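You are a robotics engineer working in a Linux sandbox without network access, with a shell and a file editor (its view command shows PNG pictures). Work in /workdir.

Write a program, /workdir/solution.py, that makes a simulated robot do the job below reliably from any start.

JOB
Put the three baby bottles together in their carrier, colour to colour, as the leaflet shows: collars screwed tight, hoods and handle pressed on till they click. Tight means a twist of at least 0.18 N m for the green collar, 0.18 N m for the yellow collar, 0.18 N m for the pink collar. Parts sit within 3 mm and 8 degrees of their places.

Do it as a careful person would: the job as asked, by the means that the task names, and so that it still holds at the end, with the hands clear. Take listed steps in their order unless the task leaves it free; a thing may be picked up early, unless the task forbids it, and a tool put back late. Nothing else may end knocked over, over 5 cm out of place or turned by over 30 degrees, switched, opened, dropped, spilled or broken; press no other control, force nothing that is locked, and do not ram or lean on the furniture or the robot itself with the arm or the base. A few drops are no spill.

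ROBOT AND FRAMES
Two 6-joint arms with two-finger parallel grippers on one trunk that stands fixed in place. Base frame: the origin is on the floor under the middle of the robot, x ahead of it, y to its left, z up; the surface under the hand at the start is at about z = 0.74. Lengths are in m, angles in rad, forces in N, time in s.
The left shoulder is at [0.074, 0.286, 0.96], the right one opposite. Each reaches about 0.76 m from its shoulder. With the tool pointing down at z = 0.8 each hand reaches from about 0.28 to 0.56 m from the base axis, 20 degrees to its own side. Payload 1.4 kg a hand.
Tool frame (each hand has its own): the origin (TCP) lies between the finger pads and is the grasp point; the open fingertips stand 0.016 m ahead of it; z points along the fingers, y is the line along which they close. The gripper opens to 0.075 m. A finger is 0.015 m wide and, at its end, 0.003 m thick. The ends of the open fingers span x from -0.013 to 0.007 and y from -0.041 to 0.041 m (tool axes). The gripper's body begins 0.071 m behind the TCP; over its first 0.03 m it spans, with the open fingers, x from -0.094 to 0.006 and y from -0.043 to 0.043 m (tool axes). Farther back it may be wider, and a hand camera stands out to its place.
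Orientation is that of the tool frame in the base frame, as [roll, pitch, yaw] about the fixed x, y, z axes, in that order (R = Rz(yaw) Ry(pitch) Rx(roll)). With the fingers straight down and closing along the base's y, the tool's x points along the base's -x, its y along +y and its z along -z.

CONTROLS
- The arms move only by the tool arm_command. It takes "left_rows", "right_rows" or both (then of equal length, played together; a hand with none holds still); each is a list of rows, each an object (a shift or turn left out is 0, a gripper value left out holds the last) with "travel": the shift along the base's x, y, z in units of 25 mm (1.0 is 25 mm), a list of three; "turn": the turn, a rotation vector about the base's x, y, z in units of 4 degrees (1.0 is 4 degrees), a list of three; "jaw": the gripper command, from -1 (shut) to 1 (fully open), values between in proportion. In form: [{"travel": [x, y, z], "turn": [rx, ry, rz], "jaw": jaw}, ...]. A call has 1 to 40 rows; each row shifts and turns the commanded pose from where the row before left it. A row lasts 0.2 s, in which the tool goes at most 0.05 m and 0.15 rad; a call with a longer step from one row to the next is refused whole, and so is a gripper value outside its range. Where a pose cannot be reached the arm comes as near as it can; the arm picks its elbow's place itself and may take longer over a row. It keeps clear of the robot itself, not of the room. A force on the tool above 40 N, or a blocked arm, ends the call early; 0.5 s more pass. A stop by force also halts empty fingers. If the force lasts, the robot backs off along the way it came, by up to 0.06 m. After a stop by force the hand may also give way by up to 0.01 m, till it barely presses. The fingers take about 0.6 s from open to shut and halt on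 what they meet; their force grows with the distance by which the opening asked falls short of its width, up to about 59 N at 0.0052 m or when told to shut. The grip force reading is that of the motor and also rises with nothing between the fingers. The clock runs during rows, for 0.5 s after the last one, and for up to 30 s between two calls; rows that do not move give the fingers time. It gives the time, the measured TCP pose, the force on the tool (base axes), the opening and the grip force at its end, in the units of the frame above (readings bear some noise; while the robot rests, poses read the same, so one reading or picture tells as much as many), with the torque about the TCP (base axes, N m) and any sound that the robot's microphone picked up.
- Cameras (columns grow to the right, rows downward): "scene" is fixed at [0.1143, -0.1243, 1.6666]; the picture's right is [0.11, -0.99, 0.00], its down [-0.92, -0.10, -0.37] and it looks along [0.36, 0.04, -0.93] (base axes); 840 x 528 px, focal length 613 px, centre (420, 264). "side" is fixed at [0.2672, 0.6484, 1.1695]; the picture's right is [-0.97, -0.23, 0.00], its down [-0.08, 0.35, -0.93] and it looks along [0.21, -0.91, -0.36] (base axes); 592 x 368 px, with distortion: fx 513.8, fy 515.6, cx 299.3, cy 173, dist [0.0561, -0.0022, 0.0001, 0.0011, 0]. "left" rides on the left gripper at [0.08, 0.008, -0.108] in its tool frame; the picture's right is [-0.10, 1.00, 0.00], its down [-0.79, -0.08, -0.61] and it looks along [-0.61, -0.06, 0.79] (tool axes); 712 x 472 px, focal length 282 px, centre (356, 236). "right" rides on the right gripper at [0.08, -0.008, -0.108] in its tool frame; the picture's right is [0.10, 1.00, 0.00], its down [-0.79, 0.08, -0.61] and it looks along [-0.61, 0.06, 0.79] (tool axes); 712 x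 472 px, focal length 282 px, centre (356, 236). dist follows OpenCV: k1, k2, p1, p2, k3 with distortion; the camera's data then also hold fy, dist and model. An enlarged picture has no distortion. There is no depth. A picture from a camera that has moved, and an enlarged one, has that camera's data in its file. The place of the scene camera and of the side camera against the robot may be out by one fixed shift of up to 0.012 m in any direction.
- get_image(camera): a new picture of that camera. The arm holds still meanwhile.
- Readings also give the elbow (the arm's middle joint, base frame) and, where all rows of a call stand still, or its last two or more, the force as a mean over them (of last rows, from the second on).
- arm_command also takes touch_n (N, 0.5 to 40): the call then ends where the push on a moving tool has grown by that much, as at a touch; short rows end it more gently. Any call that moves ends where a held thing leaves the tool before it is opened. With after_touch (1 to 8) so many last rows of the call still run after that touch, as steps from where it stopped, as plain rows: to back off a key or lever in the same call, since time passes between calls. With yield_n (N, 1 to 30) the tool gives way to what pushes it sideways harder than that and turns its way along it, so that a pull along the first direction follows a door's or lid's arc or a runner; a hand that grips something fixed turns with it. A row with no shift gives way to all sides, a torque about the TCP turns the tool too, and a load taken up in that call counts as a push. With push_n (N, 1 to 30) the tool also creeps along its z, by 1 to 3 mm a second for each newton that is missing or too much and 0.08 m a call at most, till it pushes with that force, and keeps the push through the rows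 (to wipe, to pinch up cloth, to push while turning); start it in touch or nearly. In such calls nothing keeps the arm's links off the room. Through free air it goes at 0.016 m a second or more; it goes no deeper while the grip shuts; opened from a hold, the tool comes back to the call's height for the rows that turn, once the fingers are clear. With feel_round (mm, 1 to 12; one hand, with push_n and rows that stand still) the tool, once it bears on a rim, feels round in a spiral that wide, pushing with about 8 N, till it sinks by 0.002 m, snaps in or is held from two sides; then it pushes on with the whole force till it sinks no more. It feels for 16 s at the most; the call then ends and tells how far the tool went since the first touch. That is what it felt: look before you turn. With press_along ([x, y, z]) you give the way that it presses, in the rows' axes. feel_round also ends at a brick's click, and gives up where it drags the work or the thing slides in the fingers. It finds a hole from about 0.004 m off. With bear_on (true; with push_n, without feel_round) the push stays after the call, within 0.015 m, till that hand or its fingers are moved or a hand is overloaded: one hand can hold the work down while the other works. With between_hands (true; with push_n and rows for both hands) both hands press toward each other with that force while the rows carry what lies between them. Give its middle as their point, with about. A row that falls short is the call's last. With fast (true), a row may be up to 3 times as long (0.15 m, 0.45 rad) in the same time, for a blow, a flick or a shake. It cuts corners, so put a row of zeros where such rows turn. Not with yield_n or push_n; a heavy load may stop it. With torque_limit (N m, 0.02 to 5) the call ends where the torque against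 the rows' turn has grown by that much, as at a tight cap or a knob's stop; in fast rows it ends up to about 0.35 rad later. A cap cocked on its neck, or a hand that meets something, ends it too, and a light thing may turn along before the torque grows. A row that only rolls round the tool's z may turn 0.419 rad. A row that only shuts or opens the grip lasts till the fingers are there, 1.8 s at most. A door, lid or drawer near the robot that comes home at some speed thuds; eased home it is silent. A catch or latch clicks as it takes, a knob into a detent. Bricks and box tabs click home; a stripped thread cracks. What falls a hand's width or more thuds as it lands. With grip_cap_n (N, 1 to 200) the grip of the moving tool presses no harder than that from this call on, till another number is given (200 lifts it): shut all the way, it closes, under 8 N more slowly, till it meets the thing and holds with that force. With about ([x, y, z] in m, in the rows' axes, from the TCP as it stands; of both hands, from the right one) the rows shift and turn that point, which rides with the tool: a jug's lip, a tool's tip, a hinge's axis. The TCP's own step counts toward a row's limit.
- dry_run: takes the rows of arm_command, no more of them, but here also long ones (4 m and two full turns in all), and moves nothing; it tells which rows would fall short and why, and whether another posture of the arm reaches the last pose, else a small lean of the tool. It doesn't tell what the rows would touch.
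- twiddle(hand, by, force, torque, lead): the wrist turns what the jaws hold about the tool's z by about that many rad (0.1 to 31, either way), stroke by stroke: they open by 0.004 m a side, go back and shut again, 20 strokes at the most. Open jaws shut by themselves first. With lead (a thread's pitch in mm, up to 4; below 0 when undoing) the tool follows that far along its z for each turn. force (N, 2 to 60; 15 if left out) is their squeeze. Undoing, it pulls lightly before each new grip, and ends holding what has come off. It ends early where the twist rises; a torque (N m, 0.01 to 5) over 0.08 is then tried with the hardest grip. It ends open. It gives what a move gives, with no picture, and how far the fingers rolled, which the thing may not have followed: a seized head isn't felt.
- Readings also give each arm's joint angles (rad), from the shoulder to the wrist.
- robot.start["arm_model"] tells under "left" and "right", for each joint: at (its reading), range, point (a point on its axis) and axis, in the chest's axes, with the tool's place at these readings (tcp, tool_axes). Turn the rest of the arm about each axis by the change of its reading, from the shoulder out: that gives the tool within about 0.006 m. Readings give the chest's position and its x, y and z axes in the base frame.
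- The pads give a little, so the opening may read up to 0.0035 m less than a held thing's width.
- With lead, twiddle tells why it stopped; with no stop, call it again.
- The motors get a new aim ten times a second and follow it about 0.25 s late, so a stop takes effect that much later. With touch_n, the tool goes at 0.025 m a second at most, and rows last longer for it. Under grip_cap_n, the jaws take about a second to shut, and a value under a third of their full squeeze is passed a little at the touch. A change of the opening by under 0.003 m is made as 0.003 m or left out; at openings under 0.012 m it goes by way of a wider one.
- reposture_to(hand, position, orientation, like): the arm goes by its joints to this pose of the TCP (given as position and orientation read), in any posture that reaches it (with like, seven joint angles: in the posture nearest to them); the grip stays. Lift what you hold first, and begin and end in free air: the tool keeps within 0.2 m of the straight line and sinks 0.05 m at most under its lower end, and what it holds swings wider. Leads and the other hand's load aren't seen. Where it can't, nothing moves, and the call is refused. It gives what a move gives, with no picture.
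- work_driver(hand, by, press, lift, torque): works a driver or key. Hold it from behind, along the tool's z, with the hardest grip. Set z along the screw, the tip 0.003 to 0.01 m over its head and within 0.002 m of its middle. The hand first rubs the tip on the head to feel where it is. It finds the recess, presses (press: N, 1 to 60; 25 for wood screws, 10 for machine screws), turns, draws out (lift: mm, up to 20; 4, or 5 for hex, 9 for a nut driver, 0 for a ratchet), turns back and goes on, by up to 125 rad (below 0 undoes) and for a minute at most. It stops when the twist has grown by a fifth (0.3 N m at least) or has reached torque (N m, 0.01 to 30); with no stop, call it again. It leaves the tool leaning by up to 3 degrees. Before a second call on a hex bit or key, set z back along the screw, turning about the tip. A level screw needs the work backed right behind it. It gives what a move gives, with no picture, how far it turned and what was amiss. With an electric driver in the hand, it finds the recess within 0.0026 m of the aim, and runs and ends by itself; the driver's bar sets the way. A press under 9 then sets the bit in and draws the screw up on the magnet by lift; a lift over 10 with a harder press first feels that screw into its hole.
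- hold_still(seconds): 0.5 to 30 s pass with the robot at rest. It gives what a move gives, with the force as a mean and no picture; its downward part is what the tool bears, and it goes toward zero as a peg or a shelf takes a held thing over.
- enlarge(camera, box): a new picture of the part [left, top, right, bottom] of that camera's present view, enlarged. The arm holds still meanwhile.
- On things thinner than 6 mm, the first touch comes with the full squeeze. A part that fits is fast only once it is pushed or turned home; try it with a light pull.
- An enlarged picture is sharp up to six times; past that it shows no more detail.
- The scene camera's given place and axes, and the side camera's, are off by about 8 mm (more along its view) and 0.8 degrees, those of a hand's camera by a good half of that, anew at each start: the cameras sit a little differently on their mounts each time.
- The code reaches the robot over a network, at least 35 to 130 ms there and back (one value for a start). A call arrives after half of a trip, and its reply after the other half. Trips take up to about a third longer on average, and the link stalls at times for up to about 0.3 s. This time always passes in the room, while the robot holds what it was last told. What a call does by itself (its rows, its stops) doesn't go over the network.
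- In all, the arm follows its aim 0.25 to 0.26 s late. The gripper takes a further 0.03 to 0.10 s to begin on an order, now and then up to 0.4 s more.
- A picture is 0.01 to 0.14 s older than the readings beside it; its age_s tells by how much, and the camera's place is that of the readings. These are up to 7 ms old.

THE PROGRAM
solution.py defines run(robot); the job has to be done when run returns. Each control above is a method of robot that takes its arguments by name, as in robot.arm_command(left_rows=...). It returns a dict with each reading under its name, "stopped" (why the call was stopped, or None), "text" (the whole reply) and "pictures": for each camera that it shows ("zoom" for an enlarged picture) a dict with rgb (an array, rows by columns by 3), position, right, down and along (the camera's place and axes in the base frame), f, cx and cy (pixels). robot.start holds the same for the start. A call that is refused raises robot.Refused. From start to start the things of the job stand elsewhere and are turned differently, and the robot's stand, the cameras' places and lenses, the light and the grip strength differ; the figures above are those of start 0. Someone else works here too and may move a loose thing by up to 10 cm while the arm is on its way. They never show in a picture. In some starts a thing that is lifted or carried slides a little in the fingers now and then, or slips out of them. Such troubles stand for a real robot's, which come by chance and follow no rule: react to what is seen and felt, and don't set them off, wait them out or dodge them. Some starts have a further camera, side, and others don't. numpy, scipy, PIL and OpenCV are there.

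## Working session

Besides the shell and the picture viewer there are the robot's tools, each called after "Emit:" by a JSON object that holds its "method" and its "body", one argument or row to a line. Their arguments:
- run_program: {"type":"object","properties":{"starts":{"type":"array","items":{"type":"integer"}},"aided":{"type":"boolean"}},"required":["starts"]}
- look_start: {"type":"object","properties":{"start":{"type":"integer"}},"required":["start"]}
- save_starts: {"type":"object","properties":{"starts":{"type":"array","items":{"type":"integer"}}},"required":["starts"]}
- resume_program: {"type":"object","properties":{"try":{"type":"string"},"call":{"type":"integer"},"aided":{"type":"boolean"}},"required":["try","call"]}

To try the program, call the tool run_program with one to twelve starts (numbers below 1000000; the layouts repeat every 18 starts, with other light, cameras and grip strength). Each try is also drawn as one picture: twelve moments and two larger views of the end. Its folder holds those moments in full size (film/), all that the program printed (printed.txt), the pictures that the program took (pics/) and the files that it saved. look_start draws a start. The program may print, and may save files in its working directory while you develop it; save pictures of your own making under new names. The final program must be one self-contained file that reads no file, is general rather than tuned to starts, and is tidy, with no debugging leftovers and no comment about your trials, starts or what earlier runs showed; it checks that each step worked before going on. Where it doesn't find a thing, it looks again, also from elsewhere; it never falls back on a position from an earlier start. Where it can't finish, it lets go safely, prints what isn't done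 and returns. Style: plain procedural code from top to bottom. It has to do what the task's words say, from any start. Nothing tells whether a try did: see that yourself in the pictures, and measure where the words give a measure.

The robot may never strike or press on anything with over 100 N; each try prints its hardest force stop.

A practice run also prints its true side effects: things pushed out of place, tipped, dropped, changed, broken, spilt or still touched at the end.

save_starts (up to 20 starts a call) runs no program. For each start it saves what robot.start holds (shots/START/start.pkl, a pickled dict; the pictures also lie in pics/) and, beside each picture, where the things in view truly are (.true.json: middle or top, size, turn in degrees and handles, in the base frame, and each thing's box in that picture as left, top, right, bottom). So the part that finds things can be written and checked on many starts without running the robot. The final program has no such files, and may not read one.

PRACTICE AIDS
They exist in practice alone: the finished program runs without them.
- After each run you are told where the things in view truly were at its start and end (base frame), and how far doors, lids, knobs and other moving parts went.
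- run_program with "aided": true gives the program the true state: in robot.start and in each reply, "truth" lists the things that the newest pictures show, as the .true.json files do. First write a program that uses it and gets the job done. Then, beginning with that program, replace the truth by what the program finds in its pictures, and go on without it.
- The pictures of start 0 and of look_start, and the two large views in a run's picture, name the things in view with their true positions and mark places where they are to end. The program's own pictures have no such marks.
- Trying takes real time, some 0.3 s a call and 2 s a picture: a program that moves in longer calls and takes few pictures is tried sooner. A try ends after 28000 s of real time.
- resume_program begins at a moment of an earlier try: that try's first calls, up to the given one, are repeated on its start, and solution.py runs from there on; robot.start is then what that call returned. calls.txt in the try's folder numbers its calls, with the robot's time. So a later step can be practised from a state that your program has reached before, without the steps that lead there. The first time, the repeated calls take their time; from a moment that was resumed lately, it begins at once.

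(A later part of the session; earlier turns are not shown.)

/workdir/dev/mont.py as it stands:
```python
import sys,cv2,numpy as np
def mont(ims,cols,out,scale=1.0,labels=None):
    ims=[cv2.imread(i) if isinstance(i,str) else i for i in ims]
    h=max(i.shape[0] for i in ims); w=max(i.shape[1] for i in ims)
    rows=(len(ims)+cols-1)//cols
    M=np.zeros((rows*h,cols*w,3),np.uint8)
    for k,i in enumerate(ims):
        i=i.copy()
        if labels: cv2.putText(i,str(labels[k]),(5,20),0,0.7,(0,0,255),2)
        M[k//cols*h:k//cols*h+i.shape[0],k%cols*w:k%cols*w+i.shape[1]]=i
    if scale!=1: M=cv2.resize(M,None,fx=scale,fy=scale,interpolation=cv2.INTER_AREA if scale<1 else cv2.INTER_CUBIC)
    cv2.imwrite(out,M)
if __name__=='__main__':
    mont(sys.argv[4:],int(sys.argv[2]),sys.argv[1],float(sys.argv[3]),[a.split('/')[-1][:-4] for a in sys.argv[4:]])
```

```bash
cd /workdir; cat > dev/kin.py <<'E'
import numpy as np, pickle
from scipy.spatial.transform import Rotation as Rot
def rot(v):
    v=np.asarray(v,float); a=np.linalg.norm(v)
    if a<1e-12: return np.eye(3)
    k=v/a; K=np.array([[0,-k[2],k[1]],[k[2],0,-k[0]],[-k[1],k[0],0]])
    return np.eye(3)+np.sin(a)*K+(1-np.cos(a))*K@K
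IDX=[0,1,3,4,5,6]
class Arm:
    def __init__(s,start,h):
        m=start['arm_model'][h]; c=np.array(start['chest position'])
        s.at=np.array(m['at'])[IDX]; s.rng=np.array(m['range'])[IDX]
        s.pt=np.array(m['point'])[IDX]+c; s.ax=np.array(m['axis'])[IDX]; s.ax/=np.linalg.norm(s.ax,axis=1)[:,None]
        s.tcp=np.array(m['tcp'])+c; s.R=np.array(m['tool_axes']).T
    def fk(s,q):
        R=np.eye(3); t=np.zeros(3); P=[];A=[]
        for i in range(6):
            P.append(R@s.pt[i]+t); A.append(R@s.ax[i])
            Ri=rot(s.ax[i]*(q[i]-s.at[i])); t=t+R@(s.pt[i]-Ri@s.pt[i]); R=R@Ri
        return R@s.tcp+t,R@s.R,np.array(P),np.array(A)
    def ik(s,p,R,q=None,it=60,marg=0.03):
        q=np.array(s.at if q is None else q)
        for _ in range(it):
            p0,R0,P,A=s.fk(q)
            e=np.r_[p-p0,0.2*Rot.from_matrix(R@R0.T).as_rotvec()]
            if np.linalg.norm(e)<2e-4: return q,True
            J=np.r_[np.cross(A,p0-P).T,0.2*A.T]
            d=np.linalg.solve(J.T@J+1e-4*np.eye(6),J.T@e)
            d*=min(1,0.4/np.abs(d).max())
            q=np.clip(q+d,s.rng[:,0]+marg,s.rng[:,1]-marg)
        return q,False
def tool(yaw,tilt):
    return rot([0,0,yaw])@rot([0,-tilt,0])@np.diag([-1.,1,-1])
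if __name__=='__main__':
    st=pickle.load(open('shots/0/start.pkl','rb'))
    a=Arm(st,'right')
    for q in ([0,0,1.57,0,1.57,0],[0,0,0.035,0,1.57,0],[0,1.57,0.035,0,1.57,0],[0,1.57,.24,0,1.57,0]):
        p,R,P,A=a.fk(np.array(q)); print(q,p.round(4),R.round(2).tolist(),P.round(4).tolist())
    b=Arm(st,'left')
    for q in ([0,0,1.57,0,1.57,0],[.3,0,1.57,0,1.8,0.3]):
      for c in (a,b):
        p,R,P,A=c.fk(np.array(q)); print(q,p.round(4),R.round(2).tolist(),A.round(2).tolist())
    for z in (0.755,0.8,0.86,0.92,0.96):
      print('z',z)
      for tilt in (0,10,20,30,40,50,60,75,90):
        row=[]
        for yaw in (0,20,40,60,90,110):
            ok=[];q=np.array([0,.6,1.2,1,1.57,0])
            for r in np.arange(0.2,0.85,0.01):
                q1,o=a.ik(np.array([0.06+r,-0.3,z]),tool(np.radians(yaw),np.radians(tilt)),q,25)
                if o: ok.append(r);q=q1
                elif ok: break
            row.append(f'{min(ok):.2f}-{max(ok):.2f}' if ok else '    -    ')
        print('  tilt',tilt,row)
E
time python3 dev/kin.py
```

```text
[0, 0, 1.57, 0, 1.57, 0] [ 0.5654 -0.2998  1.2404] [[0.0, -0.0, 1.0], [0.0, 1.0, 0.0], [-1.0, -0.0, 0.0]] [[0.0601, -0.2999, 0.9191], [0.0801, -0.2998, 0.96], [0.0802, -0.2999, 1.224], [0.3251, -0.2999, 1.2842], [0.399, -0.2999, 1.3237], [0.4344, -0.2999, 1.2843]]
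[0, 0, 0.035, 0, 1.57, 0] [ 0.0812 -0.2998  1.7095] [[1.0, 0.0, 0.04], [-0.0, 1.0, 0.0], [-0.04, -0.0, 1.0]] [[0.0601, -0.2999, 0.9191], [0.0801, -0.2998, 0.96], [0.0802, -0.2999, 1.224], [0.0288, -0.2999, 1.4709], [-0.0081, -0.2999, 1.5462], [0.0326, -0.2999, 1.5801]]
[0, 1.57, 0.035, 0, 1.57, 0] [ 0.8296 -0.2999  0.9595] [[-0.03, -0.0, 1.0], [0.0, 1.0, 0.0], [-1.0, -0.0, -0.03]] [[0.0601, -0.2999, 0.9191], [0.0801, -0.2998, 0.96], [0.344, -0.2999, 0.9601], [0.5909, -0.2999, 1.0117], [0.6662, -0.2999, 1.0486], [0.7002, -0.2999, 1.008]]
[0, 1.57, 0.24, 0, 1.57, 0] [ 0.8193 -0.2999  0.8607] [[-0.24, -0.0, 0.97], [0.0, 1.0, 0.0], [-0.97, 0.0, -0.24]] [[0.0601, -0.2999, 0.9191], [0.0801, -0.2998, 0.96], [0.344, -0.2999, 0.9601], [0.5963, -0.2999, 0.9603], [0.6774, -0.2999, 0.9812], [0.7025, -0.2999, 0.9345]]
[0, 0, 1.57, 0, 1.57, 0] [ 0.5654 -0.2998  1.2404] [[0.0, -0.0, 1.0], [0.0, 1.0, 0.0], [-1.0, -0.0, 0.0]] [[0.0, 0.0, 1.0], [0.0, 1.0, 0.0], [0.0, 1.0, 0.0], [0.0, 1.0, -0.0], [0.0, -0.0, -1.0], [1.0, 0.0, 0.0]]
[0, 0, 1.57, 0, 1.57, 0] [0.5654 0.2999 1.2404] [[0.0, 0.0, 1.0], [-0.0, 1.0, -0.0], [-1.0, 0.0, 0.0]] [[0.0, 0.0, -1.0], [0.0, 1.0, 0.0], [0.0, 1.0, -0.0], [0.0, 1.0, -0.0], [-0.0, -0.0, 1.0], [-1.0, 0.0, -0.0]]
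[0.3, 0, 1.57, 0, 1.8, 0.3] [ 0.549  -0.175   1.2423] [[-0.02, -0.07, 1.0], [0.3, 0.95, 0.07], [-0.96, 0.3, 0.0]] [[0.0, 0.0, 1.0], [-0.3, 0.96, 0.0], [-0.3, 0.96, 0.0], [-0.3, 0.96, -0.0], [0.0, 0.0, -1.0], [1.0, 0.07, 0.0]]
[0.3, 0, 1.57, 0, 1.8, 0.3] [0.5489 0.1752 1.2423] [[-0.02, 0.07, 1.0], [-0.29, 0.95, -0.07], [-0.96, -0.3, 0.0]] [[0.0, 0.0, -1.0], [0.3, 0.96, 0.0], [0.3, 0.96, -0.0], [0.3, 0.96, -0.0], [-0.0, 0.0, 1.0], [-1.0, 0.07, -0.0]]
z 0.755
  tilt 0 ['0.20-0.49', '0.20-0.49', '0.20-0.50', '0.20-0.51', '0.20-0.53', '0.20-0.54']
  tilt 10 ['0.20-0.53', '0.20-0.53', '0.20-0.53', '0.20-0.53', '0.20-0.53', '0.20-0.53']
  tilt 20 ['0.20-0.57', '0.20-0.57', '0.20-0.56', '0.20-0.55', '0.20-0.53', '0.20-0.51']
  tilt 30 ['0.20-0.61', '0.20-0.61', '0.20-0.59', '0.20-0.57', '0.20-0.52', '    -    ']
  tilt 40 ['0.24-0.65', '0.23-0.65', '0.20-0.62', '0.20-0.59', '0.20-0.52', '    -    ']
  tilt 50 ['0.27-0.69', '0.26-0.68', '0.21-0.65', '0.20-0.60', '0.32-0.50', '    -    ']
  tilt 60 ['0.33-0.72', '0.29-0.71', '0.22-0.67', '0.20-0.62', '    -    ', '    -    ']
  tilt 75 ['0.47-0.74', '0.45-0.73', '0.20-0.25', '0.25-0.64', '    -    ', '    -    ']
  tilt 90 ['0.59-0.75', '0.58-0.73', '0.54-0.70', '0.48-0.64', '    -    ', '    -    ']
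z 0.8
  tilt 0 ['0.20-0.48', '0.20-0.48', '0.20-0.49', '0.20-0.50', '0.20-0.52', '0.20-0.54']
  tilt 10 ['0.20-0.52', '0.20-0.52', '0.20-0.52', '0.20-0.52', '0.20-0.52', '0.20-0.52']
  tilt 20 ['0.20-0.57', '0.20-0.56', '0.20-0.56', '0.20-0.54', '0.20-0.52', '0.20-0.51']
  tilt 30 ['0.20-0.61', '0.20-0.60', '0.20-0.59', '0.20-0.56', '0.20-0.52', '    -    ']
  tilt 40 ['0.22-0.65', '0.21-0.64', '0.20-0.62', '0.20-0.58', '0.20-0.51', '    -    ']
  tilt 50 ['0.27-0.69', '0.25-0.68', '0.20-0.65', '0.20-0.60', '0.32-0.50', '    -    ']
  tilt 60 ['0.30-0.72', '0.29-0.71', '0.21-0.68', '0.20-0.62', '    -    ', '    -    ']
  tilt 75 ['0.43-0.75', '0.40-0.74', '0.20-0.21', '0.25-0.65', '    -    ', '    -    ']
  tilt 90 ['0.57-0.76', '0.56-0.75', '0.52-0.71', '0.46-0.66', '    -    ', '    -    ']
z 0.86
  tilt 0 ['0.20-0.47', '0.20-0.47', '0.20-0.48', '0.20-0.49', '0.20-0.51', '0.20-0.52']
  tilt 10 ['0.20-0.51', '0.20-0.51', '0.20-0.51', '0.20-0.51', '0.20-0.51', '0.20-0.50']
  tilt 20 ['0.20-0.55', '0.20-0.55', '0.20-0.54', '0.20-0.53', '0.20-0.51', '0.20-0.48']
  tilt 30 ['0.20-0.60', '0.20-0.59', '0.20-0.58', '0.20-0.55', '0.20-0.50', '    -    ']
  tilt 40 ['0.20-0.64', '0.20-0.63', '0.20-0.61', '0.20-0.57', '0.20-0.49', '    -    ']
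  tilt 50 ['0.21-0.68', '0.20-0.67', '0.20-0.64', '0.20-0.59', '0.32-0.47', '    -    ']
  tilt 60 ['0.28-0.71', '0.26-0.70', '0.20-0.67', '0.20-0.61', '    -    ', '    -    ']
  tilt 75 ['0.34-0.75', '0.32-0.74', '0.20-0.71', '0.25-0.65', '    -    ', '    -    ']
  tilt 90 ['0.53-0.77', '0.52-0.76', '0.47-0.72', '0.41-0.67', '    -    ', '    -    ']
z 0.92
  tilt 0 ['0.20-0.43', '0.20-0.43', '0.20-0.44', '0.20-0.45', '0.20-0.47', '0.20-0.49']
  tilt 10 ['0.20-0.49', '0.20-0.49', '0.20-0.49', '0.20-0.48', '0.20-0.47', '0.20-0.46']
  tilt 20 ['0.20-0.53', '0.20-0.53', '0.20-0.52', '0.20-0.51', '0.20-0.47', '0.20-0.43']
  tilt 30 ['0.20-0.58', '0.20-0.57', '0.20-0.56', '0.20-0.53', '0.20-0.46', '    -    ']
  tilt 40 ['0.20-0.62', '0.20-0.61', '0.20-0.59', '0.20-0.55', '0.20-0.45', '    -    ']
  tilt 50 ['0.20-0.67', '0.20-0.66', '0.20-0.63', '0.20-0.57', '0.32-0.41', '    -    ']
  tilt 60 ['0.20-0.70', '0.20-0.69', '0.20-0.66', '0.20-0.60', '    -    ', '    -    ']
  tilt 75 ['0.31-0.75', '0.29-0.74', '0.20-0.70', '0.25-0.64', '    -    ', '    -    ']
  tilt 90 ['0.44-0.77', '0.42-0.76', '0.38-0.72', '0.38-0.67', '    -    ', '    -    ']
z 0.96
  tilt 0 ['0.20-0.40', '0.20-0.40', '0.20-0.41', '0.20-0.42', '0.20-0.44', '0.20-0.45']
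  tilt 10 ['0.20-0.46', '0.20-0.46', '0.20-0.46', '0.20-0.45', '0.20-0.44', '0.20-0.42']
  tilt 20 ['0.20-0.51', '0.20-0.51', '0.20-0.50', '0.20-0.48', '0.20-0.43', '0.20-0.37']
  tilt 30 ['0.20-0.56', '0.20-0.55', '0.20-0.54', '0.20-0.51', '0.20-0.42', '    -    ']
  tilt 40 ['0.20-0.61', '0.20-0.60', '0.20-0.57', '0.20-0.54', '0.20-0.39', '    -    ']
  tilt 50 ['0.20-0.65', '0.20-0.64', '0.20-0.61', '0.20-0.56', '    -    ', '    -    ']
  tilt 60 ['0.20-0.69', '0.20-0.68', '0.20-0.65', '0.20-0.58', '    -    ', '    -    ']
  tilt 75 ['0.22-0.74', '0.20-0.73', '0.20-0.69', '0.25-0.63', '    -    ', '    -    ']
  tilt 90 ['0.35-0.77', '0.33-0.76', '0.27-0.72', '0.38-0.67', '    -    ', '    -    ']
real	0m29.493s
user	0m29.129s
sys	0m0.113s
```

```bash
cd /workdir; cat > solution.py <<'E'
import numpy as np, cv2, time, os, sys
def run(robot):
    print(os.getcwd(), os.listdir('.'), os.path.exists('/workdir/dev/kin.py'))
    print([a for a in dir(robot) if not a.startswith('_')])
    print(robot.start.keys())
    def show(r,t0):
        print(round(time.time()-t0,2),r['t'],r['right_position'],r['right_orientation'],r['right_ft_force'],r['right_moment'],r['right_width'],r['right_gripper_force'],r['stopped'],list(r['pictures']))
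    for i in range(3):
        t0=time.time(); r=robot.arm_command(right_rows=[{'travel':[0,0,0]}]); show(r,t0)
    print(r['text']); print(r.keys())
    for tr,n in (([1,0,0],4),([0,1,0],4),([0,0,-1],2),([0,0,1],2),([.04,0,0],1),([.04,0,0],1),([.04,0,0],1),([.04,0,0],1),([-.04,0,0],1),([-.04,0,0],1),([-.04,0,0],1),([-.04,0,0],1),([0,0,-.04],1),([0,0,-.04],1),([0,0,-.04],1),([0,0,-.04],1),([0,0,0],3),([0,0,0],3)):
        t0=time.time(); r=robot.arm_command(right_rows=[{'travel':tr}]*n); print(tr,n,end=' '); show(r,t0)
    t0=time.time(); r=robot.get_image(camera='right'); print(time.time()-t0, r.keys(), r['text'][:300])
    t0=time.time(); r=robot.dry_run(right_rows=[{'travel':[20,0,0]}]); print(time.time()-t0, r.keys(), r['text'])
    t0=time.time(); r=robot.hold_still(seconds=1); show(r,t0)
E
```

```text
(no output)
```

Emit:
{"method": "run_program", "body": {
  "starts": [2],
  "aided": true
}}

```text
start 2: the program ran to its end; ended at 22 s after 24 calls; force stops 0; side effects: none; picture: runs/003_start2/film.png
truly, at the start (base frame, m): bottle carrier middle [0.583, -0.005, 0.753], turned -90.0 degrees; green baby bottle middle [0.615, 0.189, 0.796], turned 56.0 degrees; vent insert middle [0.717, 0.006, 0.749], turned 16.0 degrees; bottle teat middle [0.495, 0.222, 0.758], turned 109.0 degrees; yellow baby bottle middle [0.382, 0.203, 0.796], turned 130.0 degrees; vent insert middle [0.442, 0.073, 0.749], turned 161.0 degrees; bottle teat middle [0.523, 0.154, 0.758], turned -112.0 degrees; pink baby bottle middle [0.692, 0.081, 0.796], turned -176.0 degrees; vent insert middle [0.345, -0.125, 0.749], turned 114.0 degrees; bottle teat middle [0.433, -0.054, 0.758], turned 159.0 degrees; green collar middle [0.389, -0.25, 0.749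], turned -95.0 degrees; green hood middle [0.677, -0.158, 0.763], turned 12.0 degrees; yellow collar middle [0.372, 0.051, 0.749], turned -24.0 degrees; yellow hood middle [0.509, -0.253, 0.763], turned 165.0 degrees; pink collar middle [0.45, -0.18, 0.749], turned 172.0 degrees; pink hood middle [0.325, -0.32, 0.763], turned 106.0 degrees
truly, at the end (base frame, m): bottle carrier middle [0.583, -0.005, 0.753], turned -90.0 degrees; green baby bottle middle [0.615, 0.189, 0.796], turned 56.0 degrees; vent insert middle [0.717, 0.006, 0.749], turned 16.0 degrees; bottle teat middle [0.495, 0.222, 0.758], turned 109.0 degrees; yellow baby bottle middle [0.382, 0.203, 0.796], turned 130.0 degrees; vent insert middle [0.442, 0.073, 0.749], turned 161.0 degrees; bottle teat middle [0.523, 0.154, 0.758], turned -112.0 degrees; pink baby bottle middle [0.692, 0.081, 0.796], turned -176.0 degrees; vent insert middle [0.345, -0.125, 0.749], turned 114.0 degrees; bottle teat middle [0.433, -0.054, 0.758], turned 159.0 degrees; green collar middle [0.389, -0.25, 0.749], turned -95.0 degrees; green hood middle [0.677, -0.158, 0.763], turned 12.0 degrees; yellow collar middle [0.372, 0.051, 0.749], turned -24.0 degrees; yellow hood middle [0.509, -0.253, 0.763], turned 165.0 degrees; pink collar middle [0.45, -0.18, 0.749], turned 172.0 degrees; pink hood middle [0.325, -0.32, 0.763], turned 106.0 degrees
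[0.3637, -0.3596, 0.944] [-3.135, -0.007, 3.138] [4.4, -1.2, 2.6] [0.03, 0.08, 0.07] 0.075 0.1 None []
[0, 0, 1] 2 0.39 7.3 [0.3642, -0.3599, 0.9883] [-3.135, -0.009, 3.136] [-6.2, 1.2, -3.5] [0.0, -0.13, 0.0] 0.075 0.0 None []
[0.04, 0, 0] 1 0.38 8.4 [0.3646, -0.3594, 0.9896] [-3.135, -0.007, 3.138] [-1.8, -0.1, -2.4] [0.01, -0.05, 0.04] 0.075 0.1 None []
[0.04, 0, 0] 1 0.3 9.2 [0.3657, -0.3592, 0.9904] [-3.135, -0.003, 3.138] [-3.4, 0.0, -1.4] [0.04, -0.07, 0.03] 0.075 0.1 None []
[0.04, 0, 0] 1 0.32 10.0 [0.3668, -0.3593, 0.992] [-3.133, 0.0, 3.138] [-5.8, -0.3, -3.4] [0.02, -0.1, 0.06] 0.075 0.2 None []
[0.04, 0, 0] 1 0.3 10.8 [0.3679, -0.3595, 0.9934] [-3.133, 0.006, 3.138] [-3.3, -0.8, -2.2] [0.0, -0.03, 0.04] 0.075 0.0 None []
[-0.04, 0, 0] 1 0.52 11.7 [0.3679, -0.3596, 0.9935] [-3.133, 0.006, 3.138] [-2.5, -0.4, -2.3] [0.06, -0.05, 0.0] 0.075 0.0 None []
[-0.04, 0, 0] 1 0.31 12.5 [0.3678, -0.3598, 0.9935] [-3.133, 0.007, 3.138] [-1.2, -0.5, -0.3] [0.04, -0.02, 0.02] 0.075 0.0 None []
[-0.04, 0, 0] 1 0.3 13.3 [0.3678, -0.3597, 0.9935] [-3.133, 0.007, 3.138] [0.4, -0.9, -0.1] [0.03, -0.02, 0.0] 0.075 0.0 None []
[-0.04, 0, 0] 1 0.3 14.1 [0.3676, -0.3596, 0.9934] [-3.133, 0.005, 3.138] [1.5, -0.8, 2.1] [0.05, -0.05, 0.0] 0.075 0.1 None []
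[0, 0, -0.04] 1 0.31 14.9 [0.3659, -0.3594, 0.9918] [-3.133, -0.002, 3.138] [2.6, -0.2, 1.3] [0.03, -0.01, 0.01] 0.075 0.0 None []
[0, 0, -0.04] 1 0.3 15.7 [0.3659, -0.3594, 0.9918] [-3.133, -0.002, 3.138] [2.6, -0.7, 0.5] [0.03, -0.04, 0.04] 0.075 0.0 None []
[0, 0, -0.04] 1 0.3 16.5 [0.3642, -0.3594, 0.9903] [-3.135, -0.008, 3.138] [4.8, -0.9, 2.4] [0.06, 0.07, 0.03] 0.075 0.0 None []
[0, 0, -0.04] 1 0.53 17.4 [0.3644, -0.359, 0.9901] [-3.135, -0.008, 3.138] [3.4, -0.2, 1.0] [0.09, 0.01, 0.01] 0.075 0.2 None []
[0, 0, 0] 3 0.43 18.6 [0.3643, -0.359, 0.9901] [-3.135, -0.008, 3.138] [2.5, -2.5, 1.9] [0.08, 0.04, 0.07] 0.075 0.1 None []
[0, 0, 0] 3 0.42 19.8 [0.3642, -0.359, 0.9901] [-3.135, -0.008, 3.138] [2.8, -1.0, 2.4] [0.02, 0.04, 0.02] 0.075 0.1 None []
0.5633413791656494 dict_keys(['stopped', 'text', 'taken', 'truth', 'pictures']) taken
0.1544194221496582 dict_keys(['stopped', 'text', 'right hand would fall short', 'truth', 'pictures']) right hand would fall short: row 1 (row 1: joint 4 at its end (1 is at the shoulder); short by 0.439 m and 0.0 rad; no clear posture reaches the last pose from here)
0.55 21.6 [0.3642, -0.359, 0.9901] [-3.135, -0.008, 3.138] [3.4, -0.7, 1.7] [0.05, 0.03, 0.03] 0.075 0.1 None []
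```

```bash
cd /workdir; cat $(ls -td runs/* | head -1)/printed.txt | cut -c1-400; ls $(ls -td runs/* | head -1)/pics
```

```text
/workdir/runs/003_start2 ['.link', 'solution.py', 'printed.txt', 'pics'] True
['Refused', 'start']
dict_keys(['stopped', 'text', 't', 'left_position', 'left_orientation', 'left_ft_force', 'left_moment', 'left_width', 'left_gripper_force', 'left_joint angles', 'left_elbow', 'right_position', 'right_orientation', 'right_ft_force', 'right_moment', 'right_width', 'right_gripper_force', 'right_joint angles', 'right_elbow', 'chest position', 'chest axes', 'truth', 'pictures', 'arm_model'])
0.34 0.8 [0.264, -0.4591, 0.9935] [-3.126, -0.002, 3.135] [0.4, -0.2, 0.8] [-0.02, 0.05, -0.01] 0.075 0.1 None []
0.32 1.6 [0.264, -0.4591, 0.9935] [-3.126, -0.002, 3.135] [-0.2, -0.2, 0.0] [-0.01, -0.02, -0.01] 0.075 0.1 None []
0.3 2.5 [0.264, -0.4591, 0.9935] [-3.126, -0.002, 3.135] [-0.2, -0.1, -0.1] [0.01, 0.0, -0.03] 0.075 0.0 None []
t: 2.5
left_position: [0.3244, 0.5274, 0.9565]
left_orientation: [3.117, 0.008, -3.14]
left_ft_force: [0.0, -0.8, 0.5]
left_mean force: [-0.49, -0.24, 0.08]
left_moment: [-0.01, 0.01, -0.02]
left_width: 0.075
left_gripper_force: 0.1
left_joint angles: [-0.628, 0.414, 0.0, 1.415, 1.292, 1.585, -0.627]
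left_elbow: [0.162, 0.3739, 1.202]
right_position: [0.264, -0.4591, 0.9935]
right_orientation: [-3.126, -0.002, 3.135]
right_ft_force: [-0.2, -0.1, -0.1]
right_mean force: [0.18, -0.1, -0.24]
right_moment: [0.01, 0.0, -0.03]
right_width: 0.075
right_gripper_force: 0.0
right_joint angles: [-0.564, 0.08, 0.0, 1.688, 1.367, 1.585, -0.557]
right_elbow: [0.0952, -0.322, 1.223]
right joints allow a turn about the tool's z of: [2.793, -1.396]
chest position: [0.0002, 0.0001, 0.9602]
chest axes: [[1.0, 0.0, 0.0], [0.0, 1.0, 0.0], [0.0, 0.0, 1.0]]
dict_keys(['stopped', 'text', 't', 'left_position', 'left_orientation', 'left_ft_force', 'left_mean force', 'left_moment', 'left_width', 'left_gripper_force', 'left_joint angles', 'left_elbow', 'right_position', 'right_orientation', 'right_ft_force', 'right_mean force', 'right_moment', 'right_width', 'right_gripper_force', 'right_joint angles', 'right_elbow', "right joints allow a turn about the t
[1, 0, 0] 4 0.57 3.9 [0.3612, -0.4597, 0.9956] [-3.126, 0.005, 3.138] [-8.5, 2.8, -4.1] [-0.03, -0.08, 0.08] 0.075 0.2 None []
[0, 1, 0] 4 0.59 5.3 [0.3621, -0.3607, 0.9932] [-3.137, -0.016, 3.14] [5.2, -1.6, 2.6] [0.04, 0.04, 0.03] 0.075 0.0 None []
[0, 0, -1] 2 0.63 6.3 [0.3637, -0.3596, 0.944] [-3.135, -0.007, 3.138] [4.4, -1.2, 2.6] [0.03, 0.08, 0.07] 0.075 0.1 None []
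[0, 0, 1] 2 0.39 7.3 [0.3642, -0.3599, 0.9883] [-3.135, -0.009, 3.136] [-6.2, 1.2, -3.5] [0.0, -0.13, 0.0] 0.075 0.0 None []
[0.04, 0, 0] 1 0.38 8.4 [0.3646, -0.3594, 0.9896] [-3.135, -0.007, 3.138] [-1.8, -0.1, -2.4] [0.01, -0.05, 0.04] 0.075 0.1 None []
[0.04, 0, 0] 1 0.3 9.2 [0.3657, -0.3592, 0.9904] [-3.135, -0.003, 3.138] [-3.4, 0.0, -1.4] [0.04, -0.07, 0.03] 0.075 0.1 None []
[0.04, 0, 0] 1 0.32 10.0 [0.3668, -0.3593, 0.992] [-3.133, 0.0, 3.138] [-5.8, -0.3, -3.4] [0.02, -0.1, 0.06] 0.075 0.2 None []
[0.04, 0, 0] 1 0.3 10.8 [0.3679, -0.3595, 0.9934] [-3.133, 0.006, 3.138] [-3.3, -0.8, -2.2] [0.0, -0.03, 0.04] 0.075 0.0 None []
[-0.04, 0, 0] 1 0.52 11.7 [0.3679, -0.3596, 0.9935] [-3.133, 0.006, 3.138] [-2.5, -0.4, -2.3] [0.06, -0.05, 0.0] 0.075 0.0 None []
[-0.04, 0, 0] 1 0.31 12.5 [0.3678, -0.3598, 0.9935] [-3.133, 0.007, 3.138] [-1.2, -0.5, -0.3] [0.04, -0.02, 0.02] 0.075 0.0 None []
[-0.04, 0, 0] 1 0.3 13.3 [0.3678, -0.3597, 0.9935] [-3.133, 0.007, 3.138] [0.4, -0.9, -0.1] [0.03, -0.02, 0.0] 0.075 0.0 None []
[-0.04, 0, 0] 1 0.3 14.1 [0.3676, -0.3596, 0.9934] [-3.133, 0.005, 3.138] [1.5, -0.8, 2.1] [0.05, -0.05, 0.0] 0.075 0.1 None []
[0, 0, -0.04] 1 0.31 14.9 [0.3659, -0.3594, 0.9918] [-3.133, -0.002, 3.138] [2.6, -0.2, 1.3] [0.03, -0.01, 0.01] 0.075 0.0 None []
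[0, 0, -0.04] 1 0.3 15.7 [0.3659, -0.3594, 0.9918] [-3.133, -0.002, 3.138] [2.6, -0.7, 0.5] [0.03, -0.04, 0.04] 0.075 0.0 None []
[0, 0, -0.04] 1 0.3 16.5 [0.3642, -0.3594, 0.9903] [-3.135, -0.008, 3.138] [4.8, -0.9, 2.4] [0.06, 0.07, 0.03] 0.075 0.0 None []
[0, 0, -0.04] 1 0.53 17.4 [0.3644, -0.359, 0.9901] [-3.135, -0.008, 3.138] [3.4, -0.2, 1.0] [0.09, 0.01, 0.01] 0.075 0.2 None []
[0, 0, 0] 3 0.43 18.6 [0.3643, -0.359, 0.9901] [-3.135, -0.008, 3.138] [2.5, -2.5, 1.9] [0.08, 0.04, 0.07] 0.075 0.1 None []
[0, 0, 0] 3 0.42 19.8 [0.3642, -0.359, 0.9901] [-3.135, -0.008, 3.138] [2.8, -1.0, 2.4] [0.02, 0.04, 0.02] 0.075 0.1 None []
0.5633413791656494 dict_keys(['stopped', 'text', 'taken', 'truth', 'pictures']) taken
0.1544194221496582 dict_keys(['stopped', 'text', 'right hand would fall short', 'truth', 'pictures']) right hand would fall short: row 1 (row 1: joint 4 at its end (1 is at the shoulder); short by 0.439 m and 0.0 rad; no clear posture reaches the last pose from here)
0.55 21.6 [0.3642, -0.359, 0.9901] [-3.135, -0.008, 3.138] [3.4, -0.7, 1.7] [0.05, 0.03, 0.03] 0.075 0.1 None []
000_left.json
000_left.png
000_right.json
000_right.png
000_scene.json
000_scene.png
000_side.json
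000_side.png
025_right.json
025_right.png
```

```bash
cd /workdir; python3 -c "
import sys;sys.path.insert(0,'dev')
from mont import *
r=range(0,18)
mont([f'shots/{s}/pics/000_side.png' for s in r],4,f'view/side.png',0.75,list(r))
"
```

```text
(no output)
```

View /workdir/view/side.png

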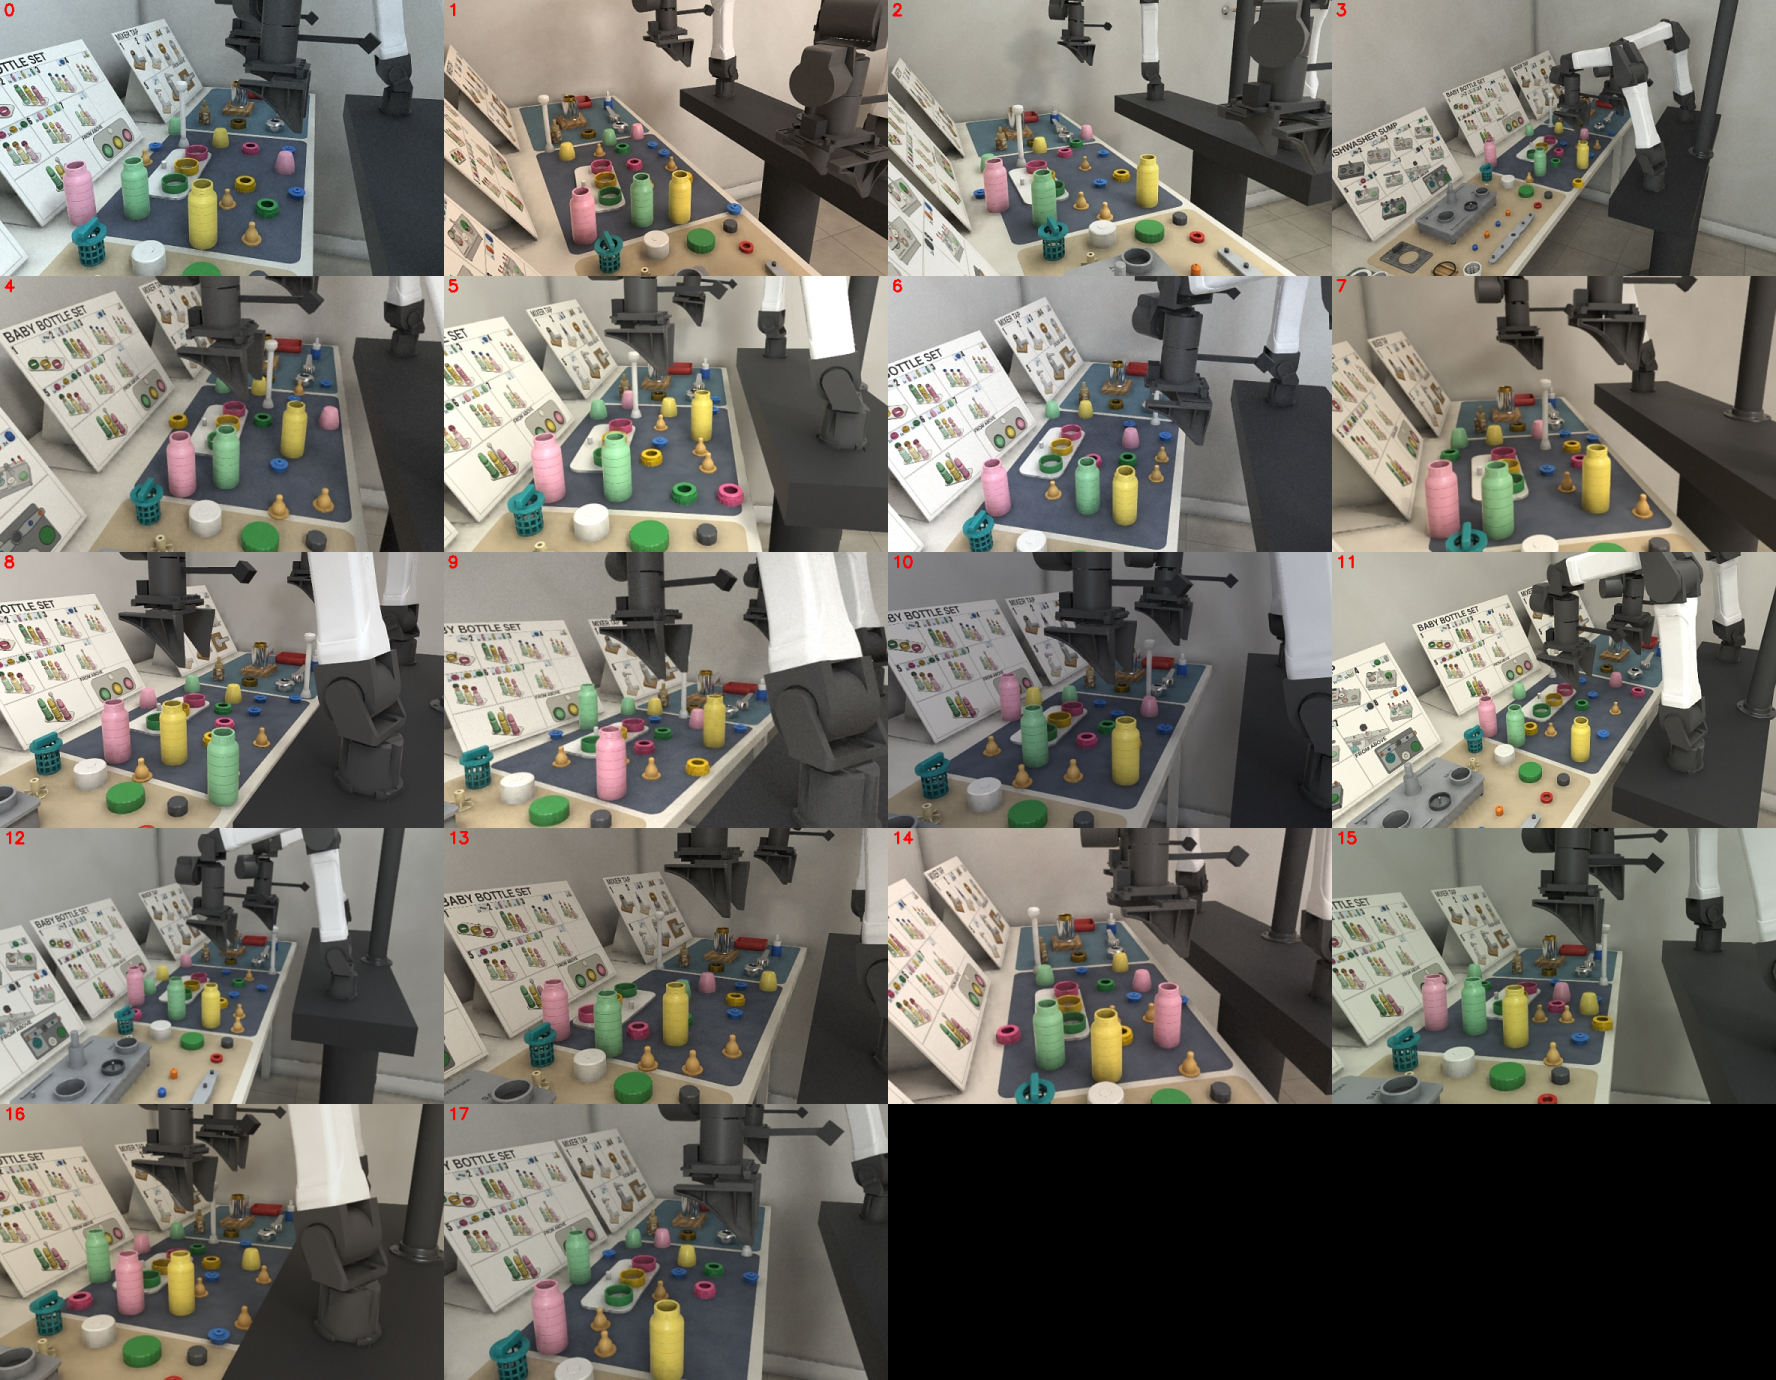

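```bash
cd /workdir; cat > solution.py <<'E'
import numpy as np, cv2, pickle
def run(robot):
    out={}
    def z(name,cam,box):
        r=robot.enlarge(camera=cam,box=[float(b) for b in box]); out[name]=r['pictures']['zoom']
    print(robot.start['truth'].keys() if isinstance(robot.start['truth'],dict) else robot.start['truth'][:2])
    import json
    T=json.load(open('/workdir/shots/8/pics/000_side.true.json'))['things']
    for i,t in enumerate(T):
        if 'box' in t:
            b=t['box']; c=[(b[0]+b[2])/2,(b[1]+b[3])/2]; h=max(31,(b[3]-b[1])*.6,(b[2]-b[0])*.4)
            z((t['name'],tuple(t['centre'])),'side',[c[0]-h*1.6,c[1]-h,c[0]+h*1.6,c[1]+h])
    z(('handle',0),'side',[330,95,500,205])
    z(('handle top',0),'side',[365,95,465,157])
    z(('handle foot',0),'side',[360,150,460,212])
    z(('grip',0),'side',[120,0,380,165])
    pickle.dump(out,open('z.pkl','wb'))
E
```

```text
(no output)
```

Emit:
{"method": "run_program", "body": {
  "starts": [8],
  "aided": true
}}

```text
start 8: the program ran to its end; ended at 3 s after 19 calls; force stops 0; side effects: none; picture: runs/004_start8/film.png
truly, at the start (base frame, m): bottle carrier middle [0.533, -0.005, 0.753], turned -90.0 degrees; green baby bottle middle [0.268, 0.245, 0.796], turned -174.0 degrees; vent insert middle [0.375, -0.191, 0.749], turned 129.0 degrees; bottle teat middle [0.419, 0.252, 0.758], turned 154.0 degrees; yellow baby bottle middle [0.403, 0.176, 0.796], turned 4.0 degrees; vent insert middle [0.355, -0.1, 0.749], turned 127.0 degrees; bottle teat middle [0.282, 0.041, 0.758], turned 10.0 degrees; pink baby bottle middle [0.501, 0.217, 0.796], turned 82.0 degrees; vent insert middle [0.293, -0.233, 0.749], turned 118.0 degrees; bottle teat middle [0.289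, 0.176, 0.758], turned 160.0 degrees; green collar middle [0.432, -0.083, 0.749], turned 86.0 degrees; green hood middle [0.586, -0.193, 0.763], turned 2.0 degrees; yellow collar middle [0.37, 0.082, 0.749], turned -52.0 degrees; yellow hood middle [0.443, -0.167, 0.763], turned -84.0 degrees; pink collar middle [0.384, 0.005, 0.749], turned 172.0 degrees; pink hood middle [0.623, -0.035, 0.763], turned -92.0 degrees
truly, at the end (base frame, m): bottle carrier middle [0.533, -0.005, 0.753], turned -90.0 degrees; green baby bottle middle [0.268, 0.245, 0.796], turned -174.0 degrees; vent insert middle [0.375, -0.191, 0.749], turned 129.0 degrees; bottle teat middle [0.419, 0.252, 0.758], turned 154.0 degrees; yellow baby bottle middle [0.403, 0.176, 0.796], turned 4.0 degrees; vent insert middle [0.355, -0.1, 0.749], turned 127.0 degrees; bottle teat middle [0.282, 0.041, 0.758], turned 10.0 degrees; pink baby bottle middle [0.501, 0.217, 0.796], turned 82.0 degrees; vent insert middle [0.293, -0.233, 0.749], turned 118.0 degrees; bottle teat middle [0.289, 0.176, 0.758], turned 160.0 degrees; green collar middle [0.432, -0.083, 0.749], turned 86.0 degrees; green hood middle [0.586, -0.193, 0.763], turned 2.0 degrees; yellow collar middle [0.37, 0.082, 0.749], turned -52.0 degrees; yellow hood middle [0.443, -0.167, 0.763], turned -84.0 degrees; pink collar middle [0.384, 0.005, 0.749], turned 172.0 degrees; pink hood middle [0.623, -0.035, 0.763], turned -92.0 degrees
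[{'name': 'bottle carrier', 'centre': [0.533, -0.005, 0.753], 'size': [0.23, 0.105, 0.027], 'yaw': -90.0, 'tilt': 0, 'foot_top_z': [0.74, 0.767]}, {'name': 'green baby bottle', 'centre': [0.268, 0.245, 0.796], 'size': [0.048, 0.048, 0.112], 'yaw': -174.0, 'tilt': 0, 'foot_top_z': [0.74, 0.852]}]
```

```bash
cd /workdir; R=$(ls -td runs/* | head -1); python3 -c "
import pickle,sys;sys.path.insert(0,'dev')
from mont import *
o=pickle.load(open('$R/z.pkl','rb'))
mont([p['rgb'][:,:,::-1] for p in o.values()],4,'view/a.png',.8,[k[0] for k in o])
"
```

```text
(no output)
```

View /workdir/view/a.png

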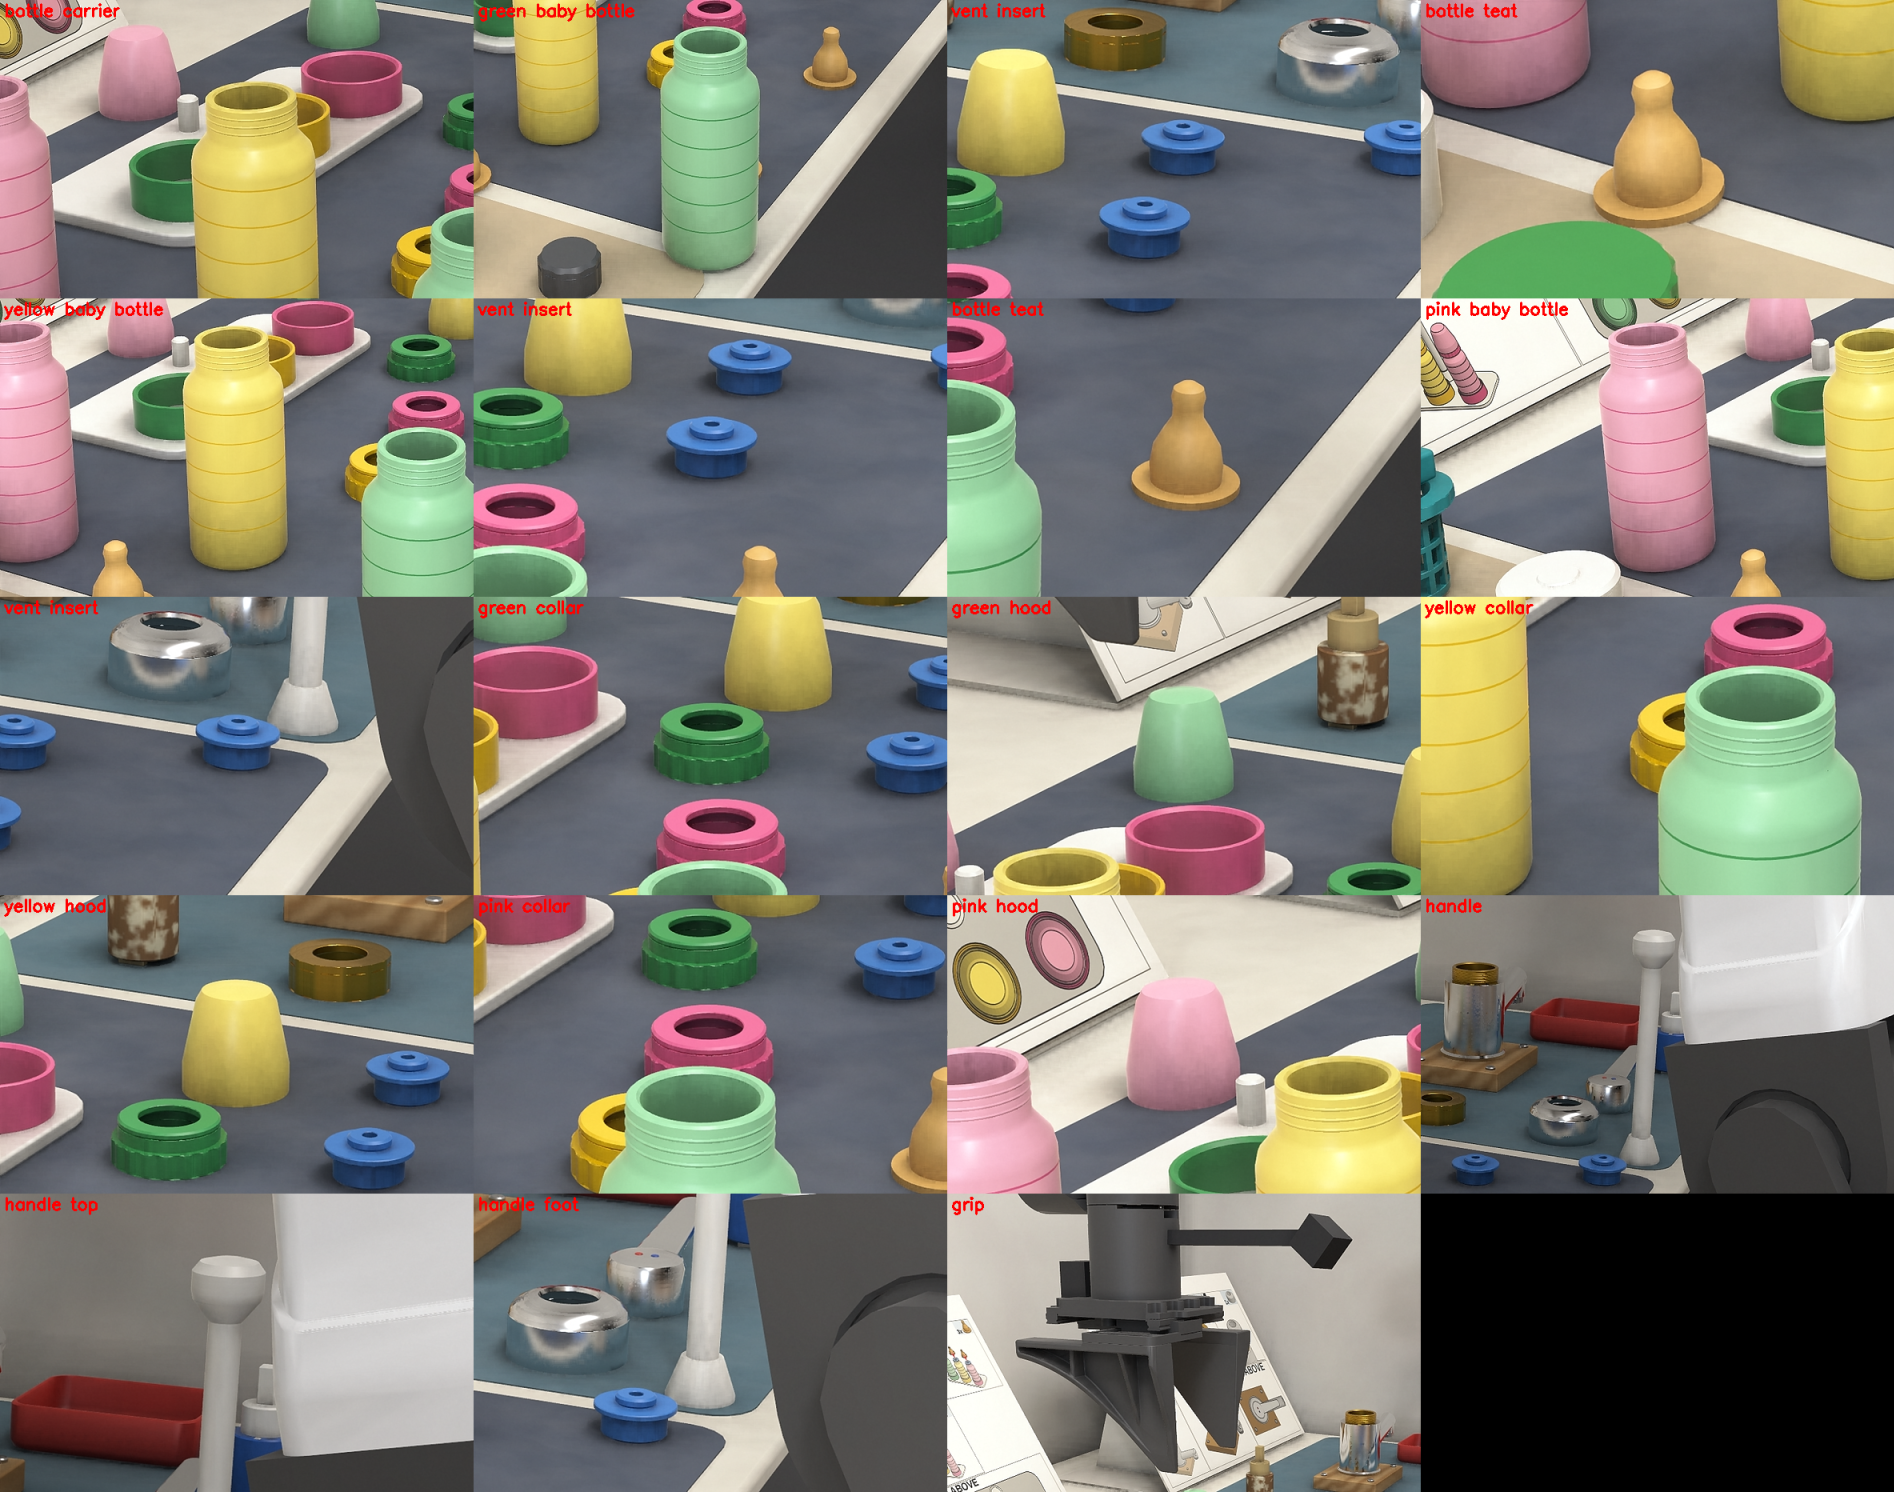

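```bash
cd /workdir; cat > dev/rect.py <<'E'
import pickle,sys,cv2,numpy as np
sys.path.insert(0,'/workdir/dev')
from mont import *
def proj(p,X):
    d=X-p['position']; z=d@p['along']
    return np.stack([p['cx']+p['f']*(d@p['right'])/z,p['cy']+p['f']*(d@p['down'])/z],-1)
def rect(p,c,w,z0,z1,s):
    c=np.array([c[0],c[1],0.74]); v=c-p['position']; v[2]=0; v/=np.linalg.norm(v); u=np.array([v[1],-v[0],0])
    a=np.arange(-w,w,1/s); b=np.arange(z1,z0,-1/s)
    X=c+a[None,:,None]*u*1e-3+b[:,None,None]*np.array([0,0,1e-3])
    m=proj(p,X).astype(np.float32)
    im=cv2.remap(p['rgb'][:,:,::-1].copy(),m[...,0],m[...,1],cv2.INTER_CUBIC)
    o=im.copy()
    for k in range(-w//5*5,w,5):
        cv2.line(o,(int((k+w)*s),0),(int((k+w)*s),9999),(255,255,255),1)
    for k in range(z0//5*5,z1,5):
        cv2.line(o,(0,int((z1-k)*s)),(9999,int((z1-k)*s)),(255,255,255),1)
    im=cv2.addWeighted(im,.7,o,.3,0)
    for k in range(-w//10*10,w,10): cv2.putText(im,str(k),(int((k+w)*s),12),0,.45,(0,0,255),1)
    for k in range(z0//10*10,z1,10): cv2.putText(im,str(k),(0,int((z1-k)*s)),0,.45,(0,0,255),1)
    el=np.degrees(np.arctan2(p['position'][2]-.76,np.linalg.norm((c-p['position'])[:2])))
    cv2.putText(im,f'el {el:.0f}',(40,40),0,.6,(0,0,255),2)
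    return im
if __name__=='__main__':
    o=pickle.load(open('runs/004_start8/z.pkl','rb')); K=list(o)
    mont([rect(o[K[i]],K[i][1],40,-20,60,10) for i in (5,6,9,12)],2,'view/a.png')
    mont([rect(o[K[4]],K[4][1],45,-20,130,8),rect(o[K[15]],(0.295,-0.298),45,-20,200,6)],2,'view/b.png')
E
python3 dev/rect.py
```

```text
(no output)
```

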